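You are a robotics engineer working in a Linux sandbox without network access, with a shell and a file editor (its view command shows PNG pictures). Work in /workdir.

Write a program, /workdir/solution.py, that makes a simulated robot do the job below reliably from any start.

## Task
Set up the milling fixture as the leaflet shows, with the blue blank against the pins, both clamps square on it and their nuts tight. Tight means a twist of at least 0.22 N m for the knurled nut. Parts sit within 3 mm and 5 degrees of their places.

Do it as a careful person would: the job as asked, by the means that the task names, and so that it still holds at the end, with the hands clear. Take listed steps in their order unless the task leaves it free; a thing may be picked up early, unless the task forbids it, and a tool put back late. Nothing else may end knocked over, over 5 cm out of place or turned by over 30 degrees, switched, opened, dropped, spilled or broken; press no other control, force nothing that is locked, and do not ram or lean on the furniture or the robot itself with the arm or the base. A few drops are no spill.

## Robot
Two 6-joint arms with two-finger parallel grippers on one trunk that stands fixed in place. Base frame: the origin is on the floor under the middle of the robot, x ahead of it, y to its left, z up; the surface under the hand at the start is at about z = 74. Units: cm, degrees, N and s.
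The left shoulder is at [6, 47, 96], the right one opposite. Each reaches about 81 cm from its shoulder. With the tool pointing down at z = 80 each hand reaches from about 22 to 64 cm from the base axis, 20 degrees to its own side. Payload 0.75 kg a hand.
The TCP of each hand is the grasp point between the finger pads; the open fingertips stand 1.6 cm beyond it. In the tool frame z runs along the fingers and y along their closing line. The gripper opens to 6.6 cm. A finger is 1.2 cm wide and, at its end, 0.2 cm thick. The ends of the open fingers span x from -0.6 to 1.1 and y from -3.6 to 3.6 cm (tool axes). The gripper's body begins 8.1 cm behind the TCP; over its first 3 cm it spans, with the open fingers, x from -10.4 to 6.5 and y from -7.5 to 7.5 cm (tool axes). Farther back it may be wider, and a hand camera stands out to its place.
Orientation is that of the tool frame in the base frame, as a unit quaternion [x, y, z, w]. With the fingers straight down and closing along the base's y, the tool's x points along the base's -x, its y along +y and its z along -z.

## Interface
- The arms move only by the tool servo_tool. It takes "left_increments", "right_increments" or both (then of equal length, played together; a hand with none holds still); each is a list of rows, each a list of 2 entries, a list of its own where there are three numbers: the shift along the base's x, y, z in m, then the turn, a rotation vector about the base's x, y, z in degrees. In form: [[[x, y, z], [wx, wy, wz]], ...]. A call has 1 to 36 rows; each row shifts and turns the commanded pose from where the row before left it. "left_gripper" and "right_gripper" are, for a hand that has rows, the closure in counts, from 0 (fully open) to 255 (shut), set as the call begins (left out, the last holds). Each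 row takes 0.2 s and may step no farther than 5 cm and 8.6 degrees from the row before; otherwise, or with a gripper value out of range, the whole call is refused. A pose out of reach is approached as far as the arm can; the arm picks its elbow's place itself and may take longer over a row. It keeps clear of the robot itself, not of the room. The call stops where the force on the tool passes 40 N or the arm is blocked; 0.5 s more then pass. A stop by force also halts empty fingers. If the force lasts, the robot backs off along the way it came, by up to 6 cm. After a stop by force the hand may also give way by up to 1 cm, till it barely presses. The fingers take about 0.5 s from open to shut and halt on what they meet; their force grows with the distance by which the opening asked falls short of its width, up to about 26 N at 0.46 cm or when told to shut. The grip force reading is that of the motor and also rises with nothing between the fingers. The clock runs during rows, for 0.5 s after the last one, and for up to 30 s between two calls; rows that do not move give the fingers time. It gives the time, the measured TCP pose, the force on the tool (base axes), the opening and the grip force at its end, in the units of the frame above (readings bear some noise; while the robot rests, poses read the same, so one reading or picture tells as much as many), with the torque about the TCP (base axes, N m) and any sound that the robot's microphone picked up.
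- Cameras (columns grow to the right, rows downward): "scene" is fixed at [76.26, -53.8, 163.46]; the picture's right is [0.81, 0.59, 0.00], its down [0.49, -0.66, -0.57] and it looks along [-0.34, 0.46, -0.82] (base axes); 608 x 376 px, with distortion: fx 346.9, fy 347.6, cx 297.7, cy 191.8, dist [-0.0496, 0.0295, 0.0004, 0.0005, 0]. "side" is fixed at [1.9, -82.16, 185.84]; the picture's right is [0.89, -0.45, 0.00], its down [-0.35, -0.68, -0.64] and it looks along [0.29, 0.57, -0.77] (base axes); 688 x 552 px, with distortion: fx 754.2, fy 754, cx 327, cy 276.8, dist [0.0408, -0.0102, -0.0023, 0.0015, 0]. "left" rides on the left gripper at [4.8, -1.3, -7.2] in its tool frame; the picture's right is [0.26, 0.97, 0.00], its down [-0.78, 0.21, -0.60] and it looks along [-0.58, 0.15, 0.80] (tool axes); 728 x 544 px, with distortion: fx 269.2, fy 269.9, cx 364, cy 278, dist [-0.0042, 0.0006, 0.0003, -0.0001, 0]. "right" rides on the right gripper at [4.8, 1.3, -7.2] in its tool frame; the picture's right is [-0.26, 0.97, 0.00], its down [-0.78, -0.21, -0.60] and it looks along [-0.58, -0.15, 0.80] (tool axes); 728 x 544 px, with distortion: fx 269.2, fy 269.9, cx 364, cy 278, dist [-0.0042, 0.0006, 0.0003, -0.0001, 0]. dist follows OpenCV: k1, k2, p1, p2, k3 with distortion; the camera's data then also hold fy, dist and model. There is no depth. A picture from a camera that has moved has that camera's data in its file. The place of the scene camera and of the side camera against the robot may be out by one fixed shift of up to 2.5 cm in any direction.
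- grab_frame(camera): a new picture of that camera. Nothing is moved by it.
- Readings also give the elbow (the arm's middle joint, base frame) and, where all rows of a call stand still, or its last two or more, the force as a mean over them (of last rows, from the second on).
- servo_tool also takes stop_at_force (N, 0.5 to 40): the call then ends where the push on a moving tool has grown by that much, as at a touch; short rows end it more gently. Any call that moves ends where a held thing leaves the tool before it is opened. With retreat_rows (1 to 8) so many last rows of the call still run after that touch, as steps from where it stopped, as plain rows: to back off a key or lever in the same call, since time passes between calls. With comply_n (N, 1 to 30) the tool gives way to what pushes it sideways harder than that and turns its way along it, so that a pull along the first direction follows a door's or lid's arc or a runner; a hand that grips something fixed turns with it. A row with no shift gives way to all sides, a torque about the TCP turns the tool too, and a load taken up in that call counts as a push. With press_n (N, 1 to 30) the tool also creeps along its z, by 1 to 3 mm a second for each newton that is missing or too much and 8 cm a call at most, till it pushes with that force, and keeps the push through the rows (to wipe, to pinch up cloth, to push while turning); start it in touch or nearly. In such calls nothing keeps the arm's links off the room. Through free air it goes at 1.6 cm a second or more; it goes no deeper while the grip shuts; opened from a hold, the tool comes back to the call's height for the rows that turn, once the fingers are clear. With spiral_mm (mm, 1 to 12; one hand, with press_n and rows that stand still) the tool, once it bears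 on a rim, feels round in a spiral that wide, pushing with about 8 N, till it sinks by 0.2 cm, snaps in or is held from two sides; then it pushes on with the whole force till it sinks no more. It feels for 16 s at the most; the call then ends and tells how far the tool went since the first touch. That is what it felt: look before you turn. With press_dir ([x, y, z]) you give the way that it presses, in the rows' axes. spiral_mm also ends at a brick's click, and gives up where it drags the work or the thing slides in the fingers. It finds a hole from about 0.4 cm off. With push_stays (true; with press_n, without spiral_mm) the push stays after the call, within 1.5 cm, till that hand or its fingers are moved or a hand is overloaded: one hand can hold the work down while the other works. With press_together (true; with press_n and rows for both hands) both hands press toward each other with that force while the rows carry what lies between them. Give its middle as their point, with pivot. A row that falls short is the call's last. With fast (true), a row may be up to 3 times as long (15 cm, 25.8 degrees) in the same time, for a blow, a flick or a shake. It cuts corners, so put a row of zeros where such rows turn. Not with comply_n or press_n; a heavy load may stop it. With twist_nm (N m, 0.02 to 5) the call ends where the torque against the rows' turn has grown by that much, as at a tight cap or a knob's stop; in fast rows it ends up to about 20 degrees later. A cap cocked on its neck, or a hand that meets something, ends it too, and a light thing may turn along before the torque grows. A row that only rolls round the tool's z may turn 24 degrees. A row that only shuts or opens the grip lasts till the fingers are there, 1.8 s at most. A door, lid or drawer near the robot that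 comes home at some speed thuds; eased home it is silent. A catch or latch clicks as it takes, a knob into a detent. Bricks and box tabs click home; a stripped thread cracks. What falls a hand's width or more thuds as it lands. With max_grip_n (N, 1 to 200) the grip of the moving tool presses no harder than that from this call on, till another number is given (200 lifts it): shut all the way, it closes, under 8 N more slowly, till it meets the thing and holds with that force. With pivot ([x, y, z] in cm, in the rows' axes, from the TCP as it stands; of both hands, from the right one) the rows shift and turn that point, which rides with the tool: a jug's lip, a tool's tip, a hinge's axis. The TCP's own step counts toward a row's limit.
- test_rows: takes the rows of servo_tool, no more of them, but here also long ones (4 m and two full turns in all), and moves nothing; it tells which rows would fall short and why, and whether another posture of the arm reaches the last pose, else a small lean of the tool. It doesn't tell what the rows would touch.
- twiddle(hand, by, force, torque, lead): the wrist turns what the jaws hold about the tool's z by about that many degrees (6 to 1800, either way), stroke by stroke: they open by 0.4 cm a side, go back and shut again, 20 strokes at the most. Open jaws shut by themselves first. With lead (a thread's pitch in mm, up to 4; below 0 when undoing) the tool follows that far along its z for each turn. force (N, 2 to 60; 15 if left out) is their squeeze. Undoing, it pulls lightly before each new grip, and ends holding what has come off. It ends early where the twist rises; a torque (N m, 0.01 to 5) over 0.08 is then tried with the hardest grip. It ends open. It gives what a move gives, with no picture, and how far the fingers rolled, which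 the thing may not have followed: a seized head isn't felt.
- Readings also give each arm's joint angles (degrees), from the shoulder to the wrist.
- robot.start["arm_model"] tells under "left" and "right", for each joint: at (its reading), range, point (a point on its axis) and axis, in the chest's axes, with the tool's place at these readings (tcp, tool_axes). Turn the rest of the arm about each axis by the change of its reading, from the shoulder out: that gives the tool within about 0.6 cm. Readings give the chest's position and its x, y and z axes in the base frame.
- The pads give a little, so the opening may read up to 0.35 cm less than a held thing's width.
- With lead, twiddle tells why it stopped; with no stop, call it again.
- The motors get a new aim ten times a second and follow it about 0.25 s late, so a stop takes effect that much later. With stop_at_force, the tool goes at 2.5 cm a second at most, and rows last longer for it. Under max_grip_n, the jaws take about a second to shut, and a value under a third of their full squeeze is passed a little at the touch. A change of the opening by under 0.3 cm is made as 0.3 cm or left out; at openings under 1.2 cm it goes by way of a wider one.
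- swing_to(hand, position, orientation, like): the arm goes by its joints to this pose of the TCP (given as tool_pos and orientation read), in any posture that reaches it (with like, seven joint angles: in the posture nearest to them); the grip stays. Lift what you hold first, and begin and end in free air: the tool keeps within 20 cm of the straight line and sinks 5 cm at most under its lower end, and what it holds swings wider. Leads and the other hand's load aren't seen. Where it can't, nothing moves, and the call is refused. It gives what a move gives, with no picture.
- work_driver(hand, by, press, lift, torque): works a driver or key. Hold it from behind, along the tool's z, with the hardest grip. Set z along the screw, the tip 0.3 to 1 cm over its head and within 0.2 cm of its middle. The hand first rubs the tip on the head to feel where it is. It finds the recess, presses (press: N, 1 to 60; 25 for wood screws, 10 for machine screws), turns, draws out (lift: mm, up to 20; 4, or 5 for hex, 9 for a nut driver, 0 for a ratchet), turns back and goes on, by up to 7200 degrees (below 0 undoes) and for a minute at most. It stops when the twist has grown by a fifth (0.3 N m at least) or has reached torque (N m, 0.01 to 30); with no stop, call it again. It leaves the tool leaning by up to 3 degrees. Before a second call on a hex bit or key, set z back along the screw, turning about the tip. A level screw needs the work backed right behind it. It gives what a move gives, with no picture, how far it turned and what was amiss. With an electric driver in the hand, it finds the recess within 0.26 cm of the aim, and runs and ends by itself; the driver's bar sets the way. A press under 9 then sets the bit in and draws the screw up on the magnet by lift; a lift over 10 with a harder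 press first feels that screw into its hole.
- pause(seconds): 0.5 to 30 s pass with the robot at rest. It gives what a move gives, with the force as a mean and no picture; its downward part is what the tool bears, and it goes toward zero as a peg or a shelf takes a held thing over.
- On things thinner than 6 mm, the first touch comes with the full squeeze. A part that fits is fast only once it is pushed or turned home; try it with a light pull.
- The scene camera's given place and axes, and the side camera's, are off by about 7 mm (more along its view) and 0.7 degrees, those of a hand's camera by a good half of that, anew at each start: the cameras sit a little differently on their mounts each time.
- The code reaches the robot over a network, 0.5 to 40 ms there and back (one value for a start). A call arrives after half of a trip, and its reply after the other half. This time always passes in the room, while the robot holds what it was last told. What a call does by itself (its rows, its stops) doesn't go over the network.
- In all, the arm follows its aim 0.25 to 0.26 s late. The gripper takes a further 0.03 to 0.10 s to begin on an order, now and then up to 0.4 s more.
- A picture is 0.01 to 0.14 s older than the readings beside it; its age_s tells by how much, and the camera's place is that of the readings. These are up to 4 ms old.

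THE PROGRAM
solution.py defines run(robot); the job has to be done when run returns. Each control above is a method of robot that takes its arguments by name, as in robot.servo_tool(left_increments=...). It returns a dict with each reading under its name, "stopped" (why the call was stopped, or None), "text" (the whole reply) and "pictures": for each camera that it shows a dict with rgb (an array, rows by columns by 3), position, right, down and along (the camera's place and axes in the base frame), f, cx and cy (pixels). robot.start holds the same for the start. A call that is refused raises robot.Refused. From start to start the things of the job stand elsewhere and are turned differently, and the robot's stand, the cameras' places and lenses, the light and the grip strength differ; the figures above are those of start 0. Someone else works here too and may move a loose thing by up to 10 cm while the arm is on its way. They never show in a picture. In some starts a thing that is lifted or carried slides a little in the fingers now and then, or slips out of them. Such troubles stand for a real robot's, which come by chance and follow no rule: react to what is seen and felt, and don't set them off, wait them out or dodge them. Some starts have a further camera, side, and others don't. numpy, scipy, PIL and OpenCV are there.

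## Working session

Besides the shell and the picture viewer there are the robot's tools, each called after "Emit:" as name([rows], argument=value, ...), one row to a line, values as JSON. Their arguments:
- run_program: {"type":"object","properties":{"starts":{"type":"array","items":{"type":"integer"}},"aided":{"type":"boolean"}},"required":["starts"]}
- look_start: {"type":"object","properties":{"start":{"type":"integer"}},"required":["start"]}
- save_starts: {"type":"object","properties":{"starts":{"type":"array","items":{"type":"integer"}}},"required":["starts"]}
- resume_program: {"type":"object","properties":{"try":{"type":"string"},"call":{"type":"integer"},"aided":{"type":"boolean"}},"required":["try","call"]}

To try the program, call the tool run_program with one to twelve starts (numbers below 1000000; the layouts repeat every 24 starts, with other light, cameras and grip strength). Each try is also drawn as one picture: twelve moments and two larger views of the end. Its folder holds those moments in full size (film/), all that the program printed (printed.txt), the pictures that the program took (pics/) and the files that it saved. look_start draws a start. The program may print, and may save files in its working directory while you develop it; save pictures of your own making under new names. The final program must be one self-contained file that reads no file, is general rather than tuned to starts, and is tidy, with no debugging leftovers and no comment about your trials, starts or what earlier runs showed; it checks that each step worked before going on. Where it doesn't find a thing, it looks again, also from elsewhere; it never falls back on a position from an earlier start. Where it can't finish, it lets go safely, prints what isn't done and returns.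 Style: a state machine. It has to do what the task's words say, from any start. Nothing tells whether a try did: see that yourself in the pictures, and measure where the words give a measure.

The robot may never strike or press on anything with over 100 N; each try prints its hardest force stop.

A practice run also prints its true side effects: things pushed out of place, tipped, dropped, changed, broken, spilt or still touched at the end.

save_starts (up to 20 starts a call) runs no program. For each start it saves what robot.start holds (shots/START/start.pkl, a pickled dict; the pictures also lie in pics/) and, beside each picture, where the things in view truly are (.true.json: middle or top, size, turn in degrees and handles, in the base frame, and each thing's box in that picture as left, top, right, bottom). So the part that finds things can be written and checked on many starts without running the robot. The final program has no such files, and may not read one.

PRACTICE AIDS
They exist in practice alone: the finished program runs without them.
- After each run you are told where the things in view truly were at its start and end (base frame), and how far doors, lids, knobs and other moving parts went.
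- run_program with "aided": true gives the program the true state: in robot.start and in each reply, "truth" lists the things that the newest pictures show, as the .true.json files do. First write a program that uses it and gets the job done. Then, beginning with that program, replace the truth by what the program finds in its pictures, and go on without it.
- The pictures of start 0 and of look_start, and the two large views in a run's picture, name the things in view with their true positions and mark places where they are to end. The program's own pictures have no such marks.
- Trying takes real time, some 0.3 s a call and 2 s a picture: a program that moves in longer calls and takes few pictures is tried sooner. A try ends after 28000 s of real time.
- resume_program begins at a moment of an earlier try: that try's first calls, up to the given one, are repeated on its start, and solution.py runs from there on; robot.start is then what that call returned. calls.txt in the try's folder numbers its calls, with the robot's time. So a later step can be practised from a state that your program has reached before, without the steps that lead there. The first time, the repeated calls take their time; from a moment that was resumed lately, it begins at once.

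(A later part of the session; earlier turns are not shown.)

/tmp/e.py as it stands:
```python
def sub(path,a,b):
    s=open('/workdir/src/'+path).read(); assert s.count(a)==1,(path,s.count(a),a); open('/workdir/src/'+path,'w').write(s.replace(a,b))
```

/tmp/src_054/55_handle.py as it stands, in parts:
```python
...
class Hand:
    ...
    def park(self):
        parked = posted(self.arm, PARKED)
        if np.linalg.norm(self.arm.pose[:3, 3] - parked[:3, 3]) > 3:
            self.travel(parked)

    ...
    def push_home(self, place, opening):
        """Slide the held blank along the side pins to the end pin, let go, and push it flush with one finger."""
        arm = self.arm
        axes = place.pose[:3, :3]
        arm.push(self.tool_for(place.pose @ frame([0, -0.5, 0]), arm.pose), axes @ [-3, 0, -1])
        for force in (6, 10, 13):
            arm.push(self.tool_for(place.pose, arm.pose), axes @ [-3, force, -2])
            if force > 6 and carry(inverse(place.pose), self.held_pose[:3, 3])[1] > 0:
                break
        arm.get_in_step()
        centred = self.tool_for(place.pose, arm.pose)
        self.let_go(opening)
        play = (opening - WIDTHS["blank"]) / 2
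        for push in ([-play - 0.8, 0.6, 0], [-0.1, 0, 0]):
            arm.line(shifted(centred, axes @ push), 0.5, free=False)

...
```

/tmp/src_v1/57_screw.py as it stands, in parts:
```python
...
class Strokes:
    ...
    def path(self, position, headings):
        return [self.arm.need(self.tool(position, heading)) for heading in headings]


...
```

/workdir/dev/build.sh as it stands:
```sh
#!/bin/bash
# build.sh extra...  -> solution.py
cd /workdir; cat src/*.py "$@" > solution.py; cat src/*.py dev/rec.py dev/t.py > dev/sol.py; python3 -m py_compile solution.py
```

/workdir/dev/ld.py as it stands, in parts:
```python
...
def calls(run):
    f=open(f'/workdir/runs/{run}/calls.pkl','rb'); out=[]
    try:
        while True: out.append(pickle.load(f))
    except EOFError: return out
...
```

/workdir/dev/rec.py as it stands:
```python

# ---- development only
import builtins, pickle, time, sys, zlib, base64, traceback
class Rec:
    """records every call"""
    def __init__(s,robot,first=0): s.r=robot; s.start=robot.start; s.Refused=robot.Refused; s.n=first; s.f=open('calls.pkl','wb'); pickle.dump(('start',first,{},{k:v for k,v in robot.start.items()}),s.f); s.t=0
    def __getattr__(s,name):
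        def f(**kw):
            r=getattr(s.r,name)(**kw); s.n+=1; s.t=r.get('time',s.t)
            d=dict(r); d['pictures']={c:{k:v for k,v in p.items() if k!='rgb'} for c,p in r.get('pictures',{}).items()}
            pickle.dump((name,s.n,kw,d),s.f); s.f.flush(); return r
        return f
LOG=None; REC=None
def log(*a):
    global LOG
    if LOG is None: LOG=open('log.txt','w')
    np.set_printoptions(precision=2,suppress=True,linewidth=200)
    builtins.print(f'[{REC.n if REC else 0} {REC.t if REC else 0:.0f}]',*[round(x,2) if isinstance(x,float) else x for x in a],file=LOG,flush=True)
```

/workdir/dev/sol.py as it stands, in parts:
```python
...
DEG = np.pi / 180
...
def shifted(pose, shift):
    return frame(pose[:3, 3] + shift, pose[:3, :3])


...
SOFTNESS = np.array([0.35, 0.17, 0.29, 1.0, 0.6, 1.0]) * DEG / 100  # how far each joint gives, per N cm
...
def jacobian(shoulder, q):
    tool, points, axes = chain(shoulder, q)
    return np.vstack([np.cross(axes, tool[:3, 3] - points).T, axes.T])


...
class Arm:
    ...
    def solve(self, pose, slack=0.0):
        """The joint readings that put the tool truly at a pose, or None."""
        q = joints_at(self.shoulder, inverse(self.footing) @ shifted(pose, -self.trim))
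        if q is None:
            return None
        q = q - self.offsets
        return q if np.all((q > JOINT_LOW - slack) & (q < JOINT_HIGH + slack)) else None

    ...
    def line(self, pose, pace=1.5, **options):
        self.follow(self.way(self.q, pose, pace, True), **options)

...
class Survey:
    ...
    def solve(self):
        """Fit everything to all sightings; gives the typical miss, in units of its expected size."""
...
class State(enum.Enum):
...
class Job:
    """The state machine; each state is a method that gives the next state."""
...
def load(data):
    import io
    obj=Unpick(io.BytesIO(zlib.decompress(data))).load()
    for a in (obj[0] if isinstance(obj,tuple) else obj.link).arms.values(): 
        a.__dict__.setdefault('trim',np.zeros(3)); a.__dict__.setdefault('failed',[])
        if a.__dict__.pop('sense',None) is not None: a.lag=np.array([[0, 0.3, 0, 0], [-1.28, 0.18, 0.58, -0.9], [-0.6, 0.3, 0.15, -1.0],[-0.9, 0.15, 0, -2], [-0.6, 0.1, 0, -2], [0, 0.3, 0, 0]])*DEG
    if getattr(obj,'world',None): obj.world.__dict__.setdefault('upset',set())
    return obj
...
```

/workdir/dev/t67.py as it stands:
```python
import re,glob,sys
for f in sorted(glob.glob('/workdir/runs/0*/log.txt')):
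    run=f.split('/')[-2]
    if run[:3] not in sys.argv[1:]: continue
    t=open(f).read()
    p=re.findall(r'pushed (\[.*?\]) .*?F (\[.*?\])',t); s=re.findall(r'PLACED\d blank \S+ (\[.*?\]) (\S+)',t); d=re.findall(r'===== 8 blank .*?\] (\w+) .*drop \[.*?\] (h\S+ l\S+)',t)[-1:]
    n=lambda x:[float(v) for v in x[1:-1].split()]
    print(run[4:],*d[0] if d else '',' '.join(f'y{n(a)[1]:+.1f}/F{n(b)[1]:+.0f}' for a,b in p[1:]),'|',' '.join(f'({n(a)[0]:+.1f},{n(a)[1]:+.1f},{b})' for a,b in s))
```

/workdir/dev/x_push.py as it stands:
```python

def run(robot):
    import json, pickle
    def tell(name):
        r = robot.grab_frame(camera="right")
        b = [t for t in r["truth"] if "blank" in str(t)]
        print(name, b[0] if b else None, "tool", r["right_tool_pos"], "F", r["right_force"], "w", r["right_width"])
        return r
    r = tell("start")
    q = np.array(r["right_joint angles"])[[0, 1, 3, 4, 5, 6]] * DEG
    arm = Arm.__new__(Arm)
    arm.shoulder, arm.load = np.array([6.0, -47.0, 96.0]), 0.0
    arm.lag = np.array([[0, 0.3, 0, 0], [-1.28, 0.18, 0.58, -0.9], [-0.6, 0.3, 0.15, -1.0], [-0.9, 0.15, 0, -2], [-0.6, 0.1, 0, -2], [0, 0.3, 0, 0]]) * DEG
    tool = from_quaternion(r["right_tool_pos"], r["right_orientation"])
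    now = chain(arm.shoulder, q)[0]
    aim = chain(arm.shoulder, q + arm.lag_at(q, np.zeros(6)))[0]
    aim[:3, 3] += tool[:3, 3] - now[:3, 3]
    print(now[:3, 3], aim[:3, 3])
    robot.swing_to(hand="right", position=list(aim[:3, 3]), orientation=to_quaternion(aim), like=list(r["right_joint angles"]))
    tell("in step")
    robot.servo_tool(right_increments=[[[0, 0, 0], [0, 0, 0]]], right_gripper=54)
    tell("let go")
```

Emit:
resume_program(try="054_start158", call=227, aided=true)

```text
start 158: the program crashed; ended at 339 s after 1 calls; force stops 0; side effects: fx blank is still touched; picture: runs/056_start158/film.png
truly, at the start (base frame, cm): rest button middle [30.1, -6.4, 75.3], turned 98.0 degrees; rest button middle [35.1, 16.7, 75.3], turned -174.0 degrees; rest button middle [69.0, 26.3, 75.3], turned 180.0 degrees; locating pin middle [67.1, 12.4, 75.8], turned 57.0 degrees; locating pin middle [58.1, 10.2, 75.8], turned 37.0 degrees; locating pin middle [36.6, 8.3, 75.8], turned -13.0 degrees; heel post middle [47.5, 32.2, 75.9], turned -3.0 degrees; heel post middle [49.0, 10.2, 75.9], turned 7.0 degrees; blued blank middle [62.9, -28.8, 74.6], turned -48.0 degrees; strap clamp middle [35.7, -18.4, 74.6], turned 33.0 degrees; thick washer middle [47.8, -26.1, 75.9], turned -93.0 degrees; strap clamp middle [62.0, -15.6, 74.6], turned -6.0 degrees; thick washer middle [47.5, -32.1, 75.9], turned -93.0 degrees; knurled nut middle [47.7, -44.6, 74.8], turned -117.0 degrees; knurled nut middle [60.5, -44.5, 74.8], turned -174.0 degrees; washer board middle [47.6, -29.1, 75.0], turned -93.0 degrees
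truly, at the end (base frame, cm): locating pin middle [44.9, -11.0, 76.8], turned 25.0 degrees; locating pin middle [45.0, 1.0, 76.8], turned 82.0 degrees; locating pin middle [47.0, 3.1, 76.8], turned 16.0 degrees; heel post middle [55.0, -9.0, 76.9], turned -109.0 degrees; heel post middle [55.0, -1.0, 76.9], turned -68.0 degrees; blued blank middle [47.5, -5.0, 78.4], turned 90.0 degrees; strap clamp middle [35.7, -18.4, 74.6], turned 33.0 degrees; thick washer middle [47.8, -26.1, 75.9], turned -93.0 degrees; strap clamp middle [62.0, -15.6, 74.6], turned -6.0 degrees; thick washer middle [47.5, -32.1, 75.9], turned -93.0 degrees; knurled nut middle [47.7, -44.6, 74.8], turned -117.0 degrees; knurled nut middle [60.5, -44.5, 74.8], turned -174.0 degrees; washer board middle [47.6, -29.1, 75.0], turned -93.0 degrees; pin stand middle [49.0, 22.0, 75.1], turned -90.0 degrees; milling fixture leaflet middle [82.9, -4.7, 87.3], turned -86.0 degrees
Traceback (most recent call last):
  File "solution.py", line 2322, in run
    r = tell("start")
  File "solution.py", line 2320, in tell
    print(name, b[0] if b else None, "tool", r["right_tool_pos"], "F", r["right_force"], "w", r["right_width"])
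                                             ~^^^^^^^^^^^^^^^^^^
KeyError: 'right_tool_pos'
```

```bash
cd /workdir; python3 - <<'EOF'
s=open('dev/x_push.py').read()
s=s.replace('''    def tell(name):
        r = robot.grab_frame(camera="right")
        b = [t for t in r["truth"] if "blank" in str(t)]
''','''    def tell(name, r):
        b = [t for t in robot.grab_frame(camera="right")["truth"] if "blank" in str(t)]
''').replace('r = tell("start")','r = tell("start", robot.start)').replace('    robot.swing_to(','    r = robot.swing_to(').replace('tell("in step")','tell("in step", r)').replace('    robot.servo_tool(','    r = robot.servo_tool(').replace('tell("let go")','tell("let go", r)')
open('dev/x_push.py','w').write(s)
EOF
bash dev/build.sh dev/x_push.py
```

```text
(no output)
```

Emit:
resume_program(try="054_start158", call=227, aided=true)

```text
start 158: the program ran to its end; ended at 341 s after 5 calls; force stops 0; side effects: none; picture: runs/057_start158/film.png
truly, at the start (base frame, cm): rest button middle [30.1, -6.4, 75.3], turned 98.0 degrees; rest button middle [35.1, 16.7, 75.3], turned -174.0 degrees; rest button middle [69.0, 26.3, 75.3], turned 180.0 degrees; locating pin middle [67.1, 12.4, 75.8], turned 57.0 degrees; locating pin middle [58.1, 10.2, 75.8], turned 37.0 degrees; locating pin middle [36.6, 8.3, 75.8], turned -13.0 degrees; heel post middle [47.5, 32.2, 75.9], turned -3.0 degrees; heel post middle [49.0, 10.2, 75.9], turned 7.0 degrees; blued blank middle [62.9, -28.8, 74.6], turned -48.0 degrees; strap clamp middle [35.7, -18.4, 74.6], turned 33.0 degrees; thick washer middle [47.8, -26.1, 75.9], turned -93.0 degrees; strap clamp middle [62.0, -15.6, 74.6], turned -6.0 degrees; thick washer middle [47.5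, -32.1, 75.9], turned -93.0 degrees; knurled nut middle [47.7, -44.6, 74.8], turned -117.0 degrees; knurled nut middle [60.5, -44.5, 74.8], turned -174.0 degrees; washer board middle [47.6, -29.1, 75.0], turned -93.0 degrees
truly, at the end (base frame, cm): locating pin middle [45.0, -11.0, 76.8], turned 22.0 degrees; locating pin middle [45.0, 1.0, 76.8], turned 81.0 degrees; locating pin middle [47.0, 3.0, 76.8], turned 15.0 degrees; heel post middle [55.0, -9.0, 76.9], turned -109.0 degrees; heel post middle [55.0, -1.0, 76.9], turned -68.0 degrees; blued blank middle [47.6, -5.1, 78.2], turned 90.0 degrees; strap clamp middle [35.7, -18.4, 74.6], turned 33.0 degrees; thick washer middle [47.8, -26.1, 75.9], turned -93.0 degrees; strap clamp middle [62.0, -15.6, 74.6], turned -6.0 degrees; thick washer middle [47.5, -32.1, 75.9], turned -93.0 degrees; knurled nut middle [47.7, -44.6, 74.8], turned -117.0 degrees; knurled nut middle [60.5, -44.5, 74.8], turned -174.0 degrees; washer board middle [47.6, -29.1, 75.0], turned -93.0 degrees; pin stand middle [49.0, 22.0, 75.1], turned -90.0 degrees; milling fixture leaflet middle [82.9, -4.7, 87.3], turned -86.0 degrees
start {'name': 'blued blank', 'centre': [47.5, -5.0, 78.4], 'size': [15.0, 3.8, 1.2], 'yaw': 90.0, 'tilt': 1, 'foot_top_z': [77.7, 79.1]} tool [48.13, -5.58, 80.06] F [1.2, -4.6, -1.9] w 3.74
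[48.10391206 -5.57973787 80.0875562 ] [48.61636197 -5.12508503 81.88051175]
in step {'name': 'blued blank', 'centre': [47.5, -5.1, 78.4], 'size': [15.0, 3.8, 1.2], 'yaw': 90.0, 'tilt': 1, 'foot_top_z': [77.7, 79.0]} tool [48.16, -5.6, 80.04] F [0.4, -0.6, -1.9] w 3.74
let go {'name': 'blued blank', 'centre': [47.6, -5.1, 78.2], 'size': [15.0, 3.8, 1.2], 'yaw': 90.0, 'tilt': 0, 'foot_top_z': [77.6, 78.8]} tool [48.12, -5.54, 80.07] F [0.5, 0.3, -0.5] w 5.25
```

```bash
cd /workdir; cat > dev/x_push.py <<'EOF'

def run(robot):
    robot.grab_frame(camera="scene")
EOF
bash dev/build.sh dev/x_push.py; awk '$2>395 && $2<640 && $4=="swing_to"' runs/054_start158/calls.txt | tr '\n' ';'; ls runs/054_start158/film
```

```text
318 504.8 s swing_to;00_0s.png
01_35s.png
02_74s.png
03_131s.png
04_195s.png
05_269s.png
06_334s.png
07_475s.png
08_663s.png
09_818s.png
10_958s.png
11_1082s.png
```

Emit:
resume_program(try="054_start158", call=232)

```text
start 158: the program ran to its end; ended at 345 s after 1 calls; force stops 0; side effects: none; picture: runs/058_start158/film.png
truly, at the start (base frame, cm): rest button middle [30.1, -6.4, 75.3], turned 98.0 degrees; rest button middle [35.1, 16.7, 75.3], turned -174.0 degrees; rest button middle [69.0, 26.3, 75.3], turned 180.0 degrees; locating pin middle [67.1, 12.4, 75.8], turned 57.0 degrees; locating pin middle [58.1, 10.2, 75.8], turned 37.0 degrees; locating pin middle [36.6, 8.3, 75.8], turned -13.0 degrees; heel post middle [47.5, 32.2, 75.9], turned -3.0 degrees; heel post middle [49.0, 10.2, 75.9], turned 7.0 degrees; blued blank middle [62.9, -28.8, 74.6], turned -48.0 degrees; strap clamp middle [35.7, -18.4, 74.6], turned 33.0 degrees; thick washer middle [47.8, -26.1, 75.9], turned -93.0 degrees;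 strap clamp middle [62.0, -15.6, 74.6], turned -6.0 degrees; thick washer middle [47.5, -32.1, 75.9], turned -93.0 degrees; knurled nut middle [47.7, -44.6, 74.8], turned -117.0 degrees; knurled nut middle [60.5, -44.5, 74.8], turned -174.0 degrees; washer board middle [47.6, -29.1, 75.0], turned -93.0 degrees
truly, at the end (base frame, cm): locating pin middle [45.0, -11.0, 76.8], turned 15.0 degrees; locating pin middle [45.0, 1.0, 76.8], turned 75.0 degrees; locating pin middle [47.0, 3.0, 76.8], turned 15.0 degrees; heel post middle [55.0, -9.0, 76.9], turned -109.0 degrees; heel post middle [55.0, -1.0, 76.9], turned -68.0 degrees; blued blank middle [47.5, -5.3, 78.2], turned 90.0 degrees; strap clamp middle [35.7, -18.4, 74.6], turned 33.0 degrees; thick washer middle [47.8, -26.1, 75.9], turned -93.0 degrees; strap clamp middle [62.0, -15.6, 74.6], turned -6.0 degrees; thick washer middle [47.5, -32.1, 75.9], turned -93.0 degrees; knurled nut middle [47.7, -44.6, 74.8], turned -117.0 degrees; knurled nut middle [60.5, -44.5, 74.8], turned -174.0 degrees; washer board middle [47.6, -29.1, 75.0], turned -93.0 degrees; pin stand middle [49.0, 22.0, 75.1], turned -90.0 degrees; milling fixture leaflet middle [82.9, -4.7, 87.3], turned -86.0 degrees
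```

```bash
cd /workdir; grep -n "def sits" -A14 src/*.py; grep -n "SPARES\|spares" src/50_plan.py | head -12
python3 - <<'EOF'
exec(open('/tmp/e.py').read())
sub('55_handle.py','''        for push in ([-play - 0.8, 0.6, 0], [-0.1, 0, 0]):
''','''        # The finger comes off the blank before it goes back along it, or it would draw the blank off the end pin.
        for push in ([-play - 0.8, 0.6, 0], [-play / 2, 0.9, 0], [-0.1, 0, 0]):
''')
EOF
cat > dev/x_blank.py <<'EOF'

_choose = Job.choose
def _stop(job):
    if len(job.seated) == 9:
        for h in job.hands.values(): h.park()
        return State.DONE
    return _choose(job)
Job.choose = _stop
EOF
bash dev/build.sh dev/rec.py dev/t.py dev/x_blank.py dev/hook.py; awk 'length>120' src/*.py
```

```text
src/40_world.py:49:def sits(part, place, share=0.57):
src/40_world.py-50-    """Whether a part rests in a place, within a share of the 3 mm and 5 degrees that the job allows."""
src/40_world.py-51-    off = inverse(place.pose) @ part.pose
src/40_world.py-52-    turn = wrap(np.arctan2(off[1, 0], off[0, 0]), PERIODS[part.kind]) if part.kind in PERIODS else 0
src/40_world.py-53-    return on_axis(part, place, share) and abs(off[2, 3]) < 0.25 and abs(turn) < 5 * DEG * share
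src/40_world.py-54-
src/40_world.py-55-
src/40_world.py-56-def in_hole(plate, hole):
src/40_world.py-57-    return Place(plate @ frame(HOLES[hole] - SHANK * UP), SHANK, 0.35, hole)
src/40_world.py-58-
src/40_world.py-59-
src/40_world.py-60-def leaflet_steps(plate):
src/40_world.py-61-    """The kinds of part in the leaflet's order, each with its place."""
src/40_world.py-62-    steps = [(kind, in_hole(plate, hole))
src/40_world.py-63-             for kind, holes in zip(PEGS, (BUTTON_HOLES, PIN_HOLES, POST_HOLES)) for hole in holes]
116:    def __init__(self, world, part, pose, spares):
117:        self.kind, self.pose, self.spares = part.kind, pose, spares
134:                    for spare, extra in self.spares:
```

Emit:
run_program(starts=[158,97,110,86,120,130,83,103], aided=true)

```text
start 158: the program ran to its end; ended at 361 s after 236 calls; force stops 0; side effects: none; picture: runs/059_start158/film.png
truly, at the start (base frame, cm): rest button middle [30.1, -6.4, 75.3], turned 98.0 degrees; rest button middle [35.1, 16.7, 75.3], turned -174.0 degrees; rest button middle [69.0, 26.3, 75.3], turned 180.0 degrees; locating pin middle [67.1, 12.4, 75.8], turned 57.0 degrees; locating pin middle [58.1, 10.2, 75.8], turned 37.0 degrees; locating pin middle [36.6, 8.3, 75.8], turned -13.0 degrees; heel post middle [47.5, 32.2, 75.9], turned -3.0 degrees; heel post middle [49.0, 10.2, 75.9], turned 7.0 degrees; blued blank middle [62.9, -28.8, 74.6], turned -48.0 degrees; strap clamp middle [35.7, -18.4, 74.6], turned 33.0 degrees; thick washer middle [47.8, -26.1, 75.9], turned -93.0 degrees; strap clamp middle [62.0, -15.6, 74.6], turned -6.0 degrees; thick washer middle [47.5, -32.1, 75.9], turned -93.0 degrees; knurled nut middle [47.7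, -44.6, 74.8], turned -117.0 degrees; knurled nut middle [60.5, -44.5, 74.8], turned -174.0 degrees; washer board middle [47.6, -29.1, 75.0], turned -93.0 degrees
truly, at the end (base frame, cm): rest button middle [49.0, -1.0, 76.3], turned 114.0 degrees; rest button middle [47.0, -5.0, 76.3], turned -114.0 degrees; rest button middle [49.0, -9.0, 76.3], turned -165.0 degrees; locating pin middle [45.0, -11.0, 76.8], turned 23.0 degrees; locating pin middle [45.0, 1.0, 76.8], turned 75.0 degrees; locating pin middle [47.0, 3.0, 76.8], turned 15.0 degrees; heel post middle [55.0, -9.0, 76.9], turned -108.0 degrees; heel post middle [55.0, -1.0, 76.9], turned -74.0 degrees; blued blank middle [47.5, -5.3, 78.2], turned 90.0 degrees; strap clamp middle [35.7, -18.4, 74.6], turned 33.0 degrees; thick washer middle [47.8, -26.1, 75.9], turned -93.0 degrees; strap clamp middle [62.0, -15.6, 74.6], turned -6.0 degrees; thick washer middle [47.5, -32.1, 75.9], turned -93.0 degrees; knurled nut middle [47.7, -44.6, 74.8], turned -117.0 degrees; knurled nut middle [60.5, -44.5, 74.8], turned -174.0 degrees; washer board middle [47.6, -29.1, 75.0], turned -93.0 degrees

start 97: the program ran to its end; ended at 415 s after 277 calls; force stops 0; side effects: none; picture: runs/059_start97/film.png
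truly, at the start (base frame, cm): rest button middle [47.6, 15.6, 75.3], turned -57.0 degrees; rest button middle [43.9, 4.2, 75.3], turned -64.0 degrees; rest button middle [43.9, -3.4, 75.3], turned 7.0 degrees; locating pin middle [43.9, 35.9, 75.8], turned 137.0 degrees; locating pin middle [40.6, 17.8, 75.8], turned 178.0 degrees; locating pin middle [52.4, 16.6, 75.8], turned 46.0 degrees; heel post middle [65.0, 26.0, 75.9], turned -45.0 degrees; heel post middle [68.1, 13.8, 75.9], turned 102.0 degrees; blued blank middle [70.3, -40.3, 74.6], turned 76.0 degrees; strap clamp middle [54.8, -16.2, 74.6], turned 75.0 degrees; thick washer middle [44.9, -24.1, 75.9], turned -86.0 degrees; strap clamp middle [59.1, -30.9, 74.6], turned -13.0 degrees; thick washer middle [45.3, -30.1, 75.9], turned -86.0 degrees; knurled nut middle [45.2, -42.2, 74.8], turned 112.0 degrees; knurled nut middle [51.7, -33.0, 74.8], turned -16.0 degrees; washer board middle [45.1, -27.1, 75.0], turned -86.0 degrees
truly, at the end (base frame, cm): rest button middle [54.0, -4.0, 76.3], turned -87.0 degrees; rest button middle [54.0, 4.0, 76.3], turned -36.0 degrees; rest button middle [52.0, 0.0, 76.3], turned 16.0 degrees; locating pin middle [50.0, -6.0, 76.8], turned 75.0 degrees; locating pin middle [50.0, 6.0, 76.8], turned 165.0 degrees; locating pin middle [52.0, 8.0, 76.8], turned 30.0 degrees; heel post middle [60.0, -4.0, 76.9], turned -15.0 degrees; heel post middle [60.0, 4.0, 76.9], turned 47.0 degrees; blued blank middle [52.5, -0.2, 78.2], turned 90.0 degrees; strap clamp middle [54.8, -16.2, 74.6], turned 75.0 degrees; thick washer middle [44.9, -24.1, 75.9], turned -86.0 degrees; strap clamp middle [59.1, -30.9, 74.6], turned -13.0 degrees; thick washer middle [45.3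, -30.1, 75.9], turned -86.0 degrees; knurled nut middle [45.2, -42.2, 74.8], turned 112.0 degrees; knurled nut middle [51.7, -33.0, 74.8], turned -16.0 degrees; washer board middle [45.1, -27.1, 75.0], turned -86.0 degrees

start 110: the program ran to its end; ended at 341 s after 227 calls; force stops 0; side effects: none; picture: runs/059_start110/film.png
truly, at the start (base frame, cm): rest button middle [30.1, -6.4, 75.3], turned 98.0 degrees; rest button middle [35.1, 16.7, 75.3], turned -174.0 degrees; rest button middle [69.0, 26.3, 75.3], turned 180.0 degrees; locating pin middle [67.1, 12.4, 75.8], turned 57.0 degrees; locating pin middle [58.1, 10.2, 75.8], turned 37.0 degrees; locating pin middle [36.6, 8.3, 75.8], turned -13.0 degrees; heel post middle [47.5, 32.2, 75.9], turned -3.0 degrees; heel post middle [49.0, 10.2, 75.9], turned 7.0 degrees; blued blank middle [62.9, -28.8, 74.6], turned -48.0 degrees; strap clamp middle [35.7, -18.4, 74.6], turned 33.0 degrees; thick washer middle [47.8, -26.1, 75.9], turned -93.0 degrees; strap clamp middle [62.0, -15.6, 74.6], turned -6.0 degrees; thick washer middle [47.5, -32.1, 75.9], turned -93.0 degrees; knurled nut middle [47.7, -44.6, 74.8], turned -117.0 degrees; knurled nut middle [60.5, -44.5, 74.8], turned -174.0 degrees; washer board middle [47.6, -29.1, 75.0], turned -93.0 degrees
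truly, at the end (base frame, cm): rest button middle [49.0, -1.0, 76.3], turned 143.0 degrees; rest button middle [47.0, -5.0, 76.3], turned -115.0 degrees; rest button middle [49.0, -9.0, 76.3], turned -165.0 degrees; locating pin middle [45.0, -11.0, 76.8], turned 30.0 degrees; locating pin middle [45.0, 1.0, 76.8], turned 76.0 degrees; locating pin middle [47.0, 3.0, 76.8], turned 15.0 degrees; heel post middle [55.0, -9.0, 76.9], turned -106.0 degrees; heel post middle [55.0, -1.0, 76.9], turned 16.0 degrees; blued blank middle [47.5, -5.2, 78.2], turned 90.0 degrees; strap clamp middle [35.7, -18.4, 74.6], turned 33.0 degrees; thick washer middle [47.8, -26.1, 75.9], turned -93.0 degrees; strap clamp middle [62.0, -15.6, 74.6], turned -6.0 degrees; thick washer middle [47.5, -32.1, 75.9], turned -93.0 degrees; knurled nut middle [47.7, -44.6, 74.8], turned -117.0 degrees; knurled nut middle [60.5, -44.5, 74.8], turned -174.0 degrees; washer board middle [47.6, -29.1, 75.0], turned -93.0 degrees

start 86: the program ran to its end; ended at 352 s after 232 calls; force stops 0; side effects: none; picture: runs/059_start86/film.png
truly, at the start (base frame, cm): rest button middle [30.1, -6.4, 75.3], turned 98.0 degrees; rest button middle [35.1, 16.7, 75.3], turned -174.0 degrees; rest button middle [69.0, 26.3, 75.3], turned 180.0 degrees; locating pin middle [67.1, 12.4, 75.8], turned 57.0 degrees; locating pin middle [58.1, 10.2, 75.8], turned 37.0 degrees; locating pin middle [36.6, 8.3, 75.8], turned -13.0 degrees; heel post middle [47.5, 32.2, 75.9], turned -3.0 degrees; heel post middle [49.0, 10.2, 75.9], turned 7.0 degrees; blued blank middle [62.9, -28.8, 74.6], turned -48.0 degrees; strap clamp middle [35.7, -18.4, 74.6], turned 33.0 degrees; thick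 washer middle [47.8, -26.1, 75.9], turned -93.0 degrees; strap clamp middle [62.0, -15.6, 74.6], turned -6.0 degrees; thick washer middle [47.5, -32.1, 75.9], turned -93.0 degrees; knurled nut middle [47.7, -44.6, 74.8], turned -117.0 degrees; knurled nut middle [60.5, -44.5, 74.8], turned -174.0 degrees; washer board middle [47.6, -29.1, 75.0], turned -93.0 degrees
truly, at the end (base frame, cm): rest button middle [49.0, -1.0, 76.3], turned 112.0 degrees; rest button middle [47.0, -5.0, 76.3], turned -112.0 degrees; rest button middle [49.0, -9.0, 76.3], turned -165.0 degrees; locating pin middle [45.0, -11.0, 76.8], turned 23.0 degrees; locating pin middle [45.0, 1.0, 76.8], turned 81.0 degrees; locating pin middle [47.0, 3.0, 76.8], turned 15.0 degrees; heel post middle [55.0, -9.0, 76.9], turned -119.0 degrees; heel post middle [55.0, -1.0, 76.9], turned -63.0 degrees; blued blank middle [47.5, -5.2, 78.2], turned 90.0 degrees; strap clamp middle [35.7, -18.4, 74.6], turned 33.0 degrees; thick washer middle [47.8, -26.1, 75.9], turned -93.0 degrees; strap clamp middle [62.0, -15.6, 74.6], turned -6.0 degrees; thick washer middle [47.5, -32.1, 75.9], turned -93.0 degrees; knurled nut middle [47.7, -44.6, 74.8], turned -117.0 degrees; knurled nut middle [60.5, -44.5, 74.8], turned -174.0 degrees; washer board middle [47.6, -29.1, 75.0], turned -93.0 degrees

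start 120: the program ran to its end; ended at 353 s after 230 calls; force stops 0; side effects: none; picture: runs/059_start120/film.png
truly, at the start (base frame, cm): rest button middle [33.8, 24.9, 75.3], turned 109.0 degrees; rest button middle [44.2, 5.4, 75.3], turned -99.0 degrees; rest button middle [30.9, -4.8, 75.3], turned -134.0 degrees; locating pin middle [48.7, 27.2, 75.8], turned 154.0 degrees; locating pin middle [30.6, 9.5, 75.8], turned 146.0 degrees; locating pin middle [33.1, 14.4, 75.8], turned 162.0 degrees; heel post middle [56.3, -9.9, 75.9], turned 8.0 degrees; heel post middle [31.3, 1.6, 75.9], turned 142.0 degrees; blued blank middle [68.9, -28.2, 74.6], turned 173.0 degrees; strap clamp middle [55.8, -29.5, 74.6], turned 166.0 degrees; thick washer middle [29.6, -23.8, 75.9], turned -94.0 degrees; strap clamp middle [47.1, -34.1, 74.6], turned 88.0 degrees; thick washer middle [29.2, -29.8, 75.9], turned -94.0 degrees; knurled nut middle [37.1, -31.9, 74.8], turned -145.0 degrees; knurled nut middle [47.6, -48.0, 74.8], turned -4.0 degrees; washer board middle [29.4, -26.8, 75.0], turned -94.0 degrees
truly, at the end (base frame, cm): rest button middle [44.0, -14.0, 76.3], turned 27.0 degrees; rest button middle [44.0, -6.0, 76.3], turned -144.0 degrees; rest button middle [42.0, -10.0, 76.3], turned -119.0 degrees; locating pin middle [40.0, -16.0, 76.8], turned -173.0 degrees; locating pin middle [42.0, -2.0, 76.8], turned 135.0 degrees; locating pin middle [40.0, -4.0, 76.8], turned 57.0 degrees; heel post middle [50.0, -6.0, 76.9], turned -19.0 degrees; heel post middle [50.0, -14.0, 76.9], turned 80.0 degrees; blued blank middle [42.5, -10.2, 78.2], turned -90.0 degrees; strap clamp middle [55.8, -29.5, 74.6], turned 166.0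 degrees; thick washer middle [29.6, -23.8, 75.9], turned -94.0 degrees; strap clamp middle [47.1, -34.1, 74.6], turned 88.0 degrees; thick washer middle [29.2, -29.8, 75.9], turned -94.0 degrees; knurled nut middle [37.1, -31.9, 74.8], turned -145.0 degrees; knurled nut middle [47.6, -48.0, 74.8], turned -4.0 degrees; washer board middle [29.4, -26.8, 75.0], turned -94.0 degrees

start 130: the program ran to its end; ended at 458 s after 293 calls; force stops 0; side effects: none; picture: runs/059_start130/film.png
truly, at the start (base frame, cm): rest button middle [67.0, 18.6, 75.3], turned 68.0 degrees; rest button middle [38.1, 24.2, 75.3], turned 52.0 degrees; rest button middle [44.1, 17.2, 75.3], turned 38.0 degrees; locating pin middle [39.3, 30.5, 75.8], turned -154.0 degrees; locating pin middle [59.4, 27.8, 76.6], turned -90.0 degrees; locating pin middle [37.8, 16.8, 75.8], turned 21.0 degrees; heel post middle [61.7, 43.4, 75.9], turned 21.0 degrees; heel post middle [68.2, 10.0, 75.9], turned -45.0 degrees; blued blank middle [66.0, -22.2, 74.6], turned 81.0 degrees; strap clamp middle [51.3, -14.9, 74.6], turned -93.0 degrees; thick washer middle [41.3, -16.1, 75.9], turned -108.0 degrees; strap clamp middle [55.1, -29.7, 74.6], turned -91.0 degrees; thick washer middle [39.5, -21.9, 75.9], turned -108.0 degrees; knurled nut middle [53.0, -38.3, 74.8], turned -34.0 degrees; knurled nut middle [70.3, -36.9, 74.8], turned 109.0 degrees; washer board middle [40.4, -19.0, 75.0], turned -108.0 degrees
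truly, at the end (base frame, cm): rest button middle [52.0, 0.0, 76.3], turned 36.0 degrees; rest button middle [54.0, -4.0, 76.3], turned -75.0 degrees; rest button middle [54.0, 4.0, 76.3], turned 100.0 degrees; locating pin middle [50.0, -6.0, 76.8], turned -105.0 degrees; locating pin middle [50.0, 6.0, 76.8], turned -45.0 degrees; locating pin middle [52.0, 8.0, 76.8], turned 72.0 degrees; heel post middle [60.0, -4.0, 76.9], turned 36.0 degrees; heel post middle [60.0, 4.0, 76.9], turned -75.0 degrees; blued blank middle [52.5, -0.3, 78.2], turned 90.0 degrees; strap clamp middle [51.3, -14.9, 74.6], turned -93.0 degrees; thick washer middle [41.3, -16.1, 75.9], turned -108.0 degrees; strap clamp middle [55.1, -29.7, 74.6], turned -91.0 degrees; thick washer middle [39.5, -21.9, 75.9], turned -108.0 degrees; knurled nut middle [53.0, -38.3, 74.8], turned -34.0 degrees; knurled nut middle [70.3, -36.9, 74.8], turned 109.0 degrees; washer board middle [40.4, -19.0, 75.0], turned -108.0 degrees

start 83: the program ran to its end; ended at 373 s after 246 calls; force stops 0; side effects: none; picture: runs/059_start83/film.png
truly, at the start (base frame, cm): rest button middle [37.1, 43.4, 75.3], turned 27.0 degrees; rest button middle [37.4, 8.9, 75.3], turned 103.0 degrees; rest button middle [32.6, 34.1, 75.3], turned 72.0 degrees; locating pin middle [75.0, 32.2, 75.8], turned -127.0 degrees; locating pin middle [63.2, 16.4, 75.8], turned -59.0 degrees; locating pin middle [42.0, 16.3, 75.8], turned 37.0 degrees; heel post middle [62.7, 29.5, 75.9], turned -170.0 degrees; heel post middle [37.6, 22.8, 75.9], turned -57.0 degrees; blued blank middle [66.1, -29.3, 74.6], turned -128.0 degrees; strap clamp middle [48.8, -18.4, 74.6], turned -93.0 degrees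; thick washer middle [37.8, -17.2, 75.9], turned -100.0 degrees; strap clamp middle [59.6, -16.4, 74.6], turned -93.0 degrees; thick washer middle [36.7, -23.1, 75.9], turned -100.0 degrees; knurled nut middle [38.0, -30.8, 74.8], turned 110.0 degrees; knurled nut middle [48.4, -35.1, 74.8], turned 117.0 degrees; washer board middle [37.3, -20.2, 75.0], turned -100.0 degrees
truly, at the end (base frame, cm): rest button middle [49.0, -4.0, 76.3], turned -81.0 degrees; rest button middle [49.0, 4.0, 76.3], turned 87.0 degrees; rest button middle [47.0, 0.0, 76.3], turned 135.0 degrees; locating pin middle [44.9, -6.0, 76.8], turned -135.0 degrees; locating pin middle [45.0, 6.0, 76.8], turned -15.0 degrees; locating pin middle [47.0, 8.0, 76.8], turned 75.0 degrees; heel post middle [55.0, -4.0, 76.9], turned 136.0 degrees; heel post middle [55.0, 4.0, 76.9], turned -73.0 degrees; blued blank middle [47.5, -0.3, 78.2], turned -90.0 degrees; strap clamp middle [48.8, -18.4, 74.6], turned -93.0 degrees; thick washer middle [37.8, -17.2, 75.9], turned -100.0 degrees; strap clamp middle [59.6, -16.4, 74.6], turned -93.0 degrees; thick washer middle [36.7, -23.1, 75.9], turned -100.0 degrees; knurled nut middle [38.0, -30.8, 74.8], turned 110.0 degrees; knurled nut middle [48.4, -35.1, 74.8], turned 117.0 degrees; washer board middle [37.3, -20.2, 75.0], turned -100.0 degrees

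start 103: the program ran to its end; ended at 400 s after 261 calls; force stops 0; side effects: none; picture: runs/059_start103/film.png
truly, at the start (base frame, cm): rest button middle [34.2, 1.3, 75.3], turned 64.0 degrees; rest button middle [37.6, 38.1, 75.3], turned -153.0 degrees; rest button middle [35.1, 25.9, 75.3], turned 141.0 degrees; locating pin middle [37.5, 29.9, 75.8], turned -72.0 degrees; locating pin middle [33.7, 18.9, 75.8], turned 48.0 degrees; locating pin middle [33.2, 7.3, 75.8], turned 144.0 degrees; heel post middle [35.4, 33.3, 75.9], turned 55.0 degrees; heel post middle [64.7, 14.9, 75.9], turned 84.0 degrees; blued blank middle [70.4, -31.3, 74.6], turned -20.0 degrees; strap clamp middle [57.2, -17.9, 74.6], turned 31.0 degrees; thick washer middle [39.8, -23.1, 75.9], turned -98.0 degrees; strap clamp middle [39.1, -13.6, 74.6], turned -122.0 degrees; thick washer middle [39.0, -29.0, 75.9], turned -98.0 degrees; knurled nut middle [49.9, -42.1, 74.8], turned 52.0 degrees; knurled nut middle [57.3, -26.8, 74.8], turned -63.0 degrees; pin stand middle [49.0, 27.0, 75.1], turned -90.0 degrees
truly, at the end (base frame, cm): rest button middle [49.0, 4.0, 76.3], turned 106.0 degrees; rest button middle [49.0, -4.0, 76.3], turned -101.0 degrees; rest button middle [47.0, 0.0, 76.3], turned 66.0 degrees; locating pin middle [45.0, -6.0, 76.8], turned -165.0 degrees; locating pin middle [44.9, 6.0, 76.8], turned 165.0 degrees; locating pin middle [47.0, 8.1, 76.8], turned -165.0 degrees; heel post middle [55.0, -4.0, 76.9], turned -66.0 degrees; heel post middle [55.0, 4.0, 76.9], turned 100.0 degrees; blued blank middle [47.5, -0.1, 78.2], turned 90.0 degrees; strap clamp middle [57.2, -17.9, 74.6], turned 31.0 degrees; thick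 washer middle [39.8, -23.1, 75.9], turned -98.0 degrees; strap clamp middle [39.1, -13.6, 74.6], turned -122.0 degrees; thick washer middle [39.0, -29.0, 75.9], turned -98.0 degrees; knurled nut middle [49.9, -42.1, 74.8], turned 52.0 degrees; knurled nut middle [57.3, -26.8, 74.8], turned -63.0 degrees; washer board middle [39.4, -26.1, 75.0], turned -98.0 degrees
```

```bash
cd /workdir; python3 dev/t67.py 059; cd dev; cat > /tmp/c.py <<'EOF'
import sys; sys.path.insert(0,'/workdir/dev')
from sol import *
import pickle
np.set_printoptions(precision=2,suppress=True)
for run,side in (('059_start158','right'),('059_start130','right'),('059_start83','left'),('059_start103','left')):
    f=open(f'/workdir/runs/{run}/calls.pkl','rb'); calls=[]
    while True:
        try: calls.append(pickle.load(f))
        except EOFError: break
    k=[i for i,c in enumerate(calls) if c[0]=='swing_to' and c[2]['hand']==side][-1]
    print(run)
    for c in calls[k-3:k+6]:
        r=c[3]
        if side+'_force' in r: print('  ',c[0],r[side+'_tool_pos'],r[side+'_force'],r[side+'_width'])
    r=calls[k][3]; m=-1 if side=='left' else 1
    q=np.array(r[side+'_joint angles'])[[0,1,3,4,5,6]]*[m,1,1,m,1,m]*DEG
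    J=jacobian(np.array([6,-47*m,96.]),q)[:3]; C=J@np.diag(SOFTNESS)@J.T
    print(C*10,'mm/N; force for overdrive',np.linalg.solve(C,[-0.8,0.3,0]), 'in plane',np.linalg.solve(C[:2,:2],[-0.8,0.3]))
EOF
python3 /tmp/c.py
```

```text
start103 left h-90 l25 y+0.6/F-8 y+0.7/F-3 | (-0.7,+1.7,-0.0) (-1.0,+1.1,-0.0)
start110 right h90 l18 y+1.7/F-5 y+3.0/F-1 | (-0.8,-0.7,0.3)
start120 right h90 l25 y+1.7/F-7 y+2.2/F-7 | (-0.6,-0.1,-0.1)
start130 right h90 l35 y+2.0/F-9 y+2.7/F-11 | (-0.9,-1.4,-0.1)
start158 right h90 l18 y+1.5/F-5 y+1.7/F-1 | (-0.8,-0.7,0.2)
start83 right h-90 l-18 y+0.1/F-8 y+1.6/F-5 | (-1.0,-0.8,0.1)
start86 right h90 l18 y+2.0/F-6 y+2.3/F+1 | (-0.6,-0.4,0.0)
start97 right h90 l35 y+2.6/F-9 y+2.9/F+0 | (-1.0,-0.6,-0.0)
059_start158
   servo_tool [48.12, -6.39, 79.96] [8.9, 4.8, -1.2] 3.74
   servo_tool [48.13, -5.61, 80.01] [-0.4, -5.1, 0.1] 3.74
   servo_tool [48.09, -5.58, 80.01] [5.4, -0.9, -5.7] 3.74
   swing_to [48.13, -5.58, 80.01] [0.9, 0.2, -1.8] 3.74
   servo_tool [48.15, -5.47, 80.02] [3.8, 3.6, -0.1] 4.85
   servo_tool [47.51, -5.61, 80.13] [9.1, 4.1, -1.9] 4.91
   servo_tool [47.92, -4.88, 79.96] [-5.9, -6.1, 1.0] 4.85
   servo_tool [48.05, -5.63, 80.04] [7.3, 6.2, -2.8] 4.85
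   servo_tool [48.08, -5.59, 83.31] [-0.3, 0.3, -2.8] 4.85
[[ 1.8  -0.85  0.54]
 [-0.85  1.73  0.63]
 [ 0.54  0.63  1.58]] mm/N; force for overdrive [-6.82 -2.89  3.46] in plane [-4.71 -0.59]
059_start130
   servo_tool [52.55, -0.21, 79.63] [10.1, 6.7, -2.8] 3.74
   servo_tool [52.51, 0.47, 79.67] [-4.3, -9.1, 2.7] 3.74
   servo_tool [52.48, 0.55, 79.64] [-4.6, -11.1, 1.1] 3.74
   swing_to [52.51, 0.44, 79.71] [-4.8, -4.4, -2.1] 3.74
   servo_tool [52.58, 0.43, 79.8] [-5.1, -3.8, -0.2] 4.83
   servo_tool [51.9, 0.45, 79.85] [9.7, 7.6, -4.0] 4.9
   servo_tool [52.22, 1.19, 79.6] [-8.0, -6.4, 0.7] 4.83
   servo_tool [52.43, 0.36, 79.62] [8.9, 7.7, -2.3] 4.83
   servo_tool [52.46, 0.4, 82.9] [0.8, 0.4, -3.3] 4.83
[[ 2.03 -1.2   0.56]
 [-1.2   1.78  0.68]
 [ 0.56  0.68  2.1 ]] mm/N; force for overdrive [-8.22 -5.38  3.96] in plane [-4.89 -1.61]
059_start83
[[ 1.03  0.42  0.18]
 [ 0.42  1.19 -0.15]
 [ 0.18 -0.15  0.85]] mm/N; force for overdrive [-11.31   6.98   3.65] in plane [-10.33   6.17]
059_start103
   servo_tool [47.03, -0.95, 79.19] [7.3, -7.1, -1.7] 3.74
   servo_tool [47.01, -0.41, 79.2] [5.0, -8.0, -2.8] 3.74
   servo_tool [47.03, -0.39, 79.18] [-0.6, -2.8, 4.3] 3.74
   swing_to [47.02, -0.44, 79.2] [-3.0, 0.4, -2.2] 3.74
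   servo_tool [47.02, -0.44, 79.2] [1.3, -1.9, -0.4] 4.84
   servo_tool [46.36, 0.17, 79.61] [10.7, -8.2, -2.7] 4.93
   servo_tool [46.82, 0.44, 79.11] [-4.9, 5.0, 1.9] 4.84
   servo_tool [47.04, -0.4, 79.14] [-5.9, 6.4, -0.1] 4.84
   servo_tool [47.13, -0.41, 82.3] [0.8, -0.1, -2.7] 4.84
[[ 2.06  0.96  0.58]
 [ 0.96  1.64 -0.72]
 [ 0.58 -0.72  1.82]] mm/N; force for overdrive [-13.01  13.69   9.59] in plane [-6.53  5.66]
```

```bash
cd /workdir; python3 - <<'EOF'
exec(open('/tmp/e.py').read())
sub('55_handle.py','''        # The finger comes off the blank before it goes back along it, or it would draw the blank off the end pin.
        for push in ([-play - 0.8, 0.6, 0], [-play / 2, 0.9, 0], [-0.1, 0, 0]):
            arm.line(shifted(centred, axes @ push), 0.5, free=False)
''','''        arm.push(shifted(centred, axes @ [-play, 0.2, 0]), axes @ [-6, 3, 0])
        # The finger comes off the blank before it goes back along it, or it would draw the blank off the end pin.
        for back in ([-play / 2, 0.7, 0], [-0.1, 0, 0]):
            arm.line(shifted(centred, axes @ back), 0.5, free=False)
''')
EOF
bash dev/build.sh dev/rec.py dev/t.py dev/x_blank.py dev/hook.py; awk 'length>120' src/*.py
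```

```text
(no output)
```

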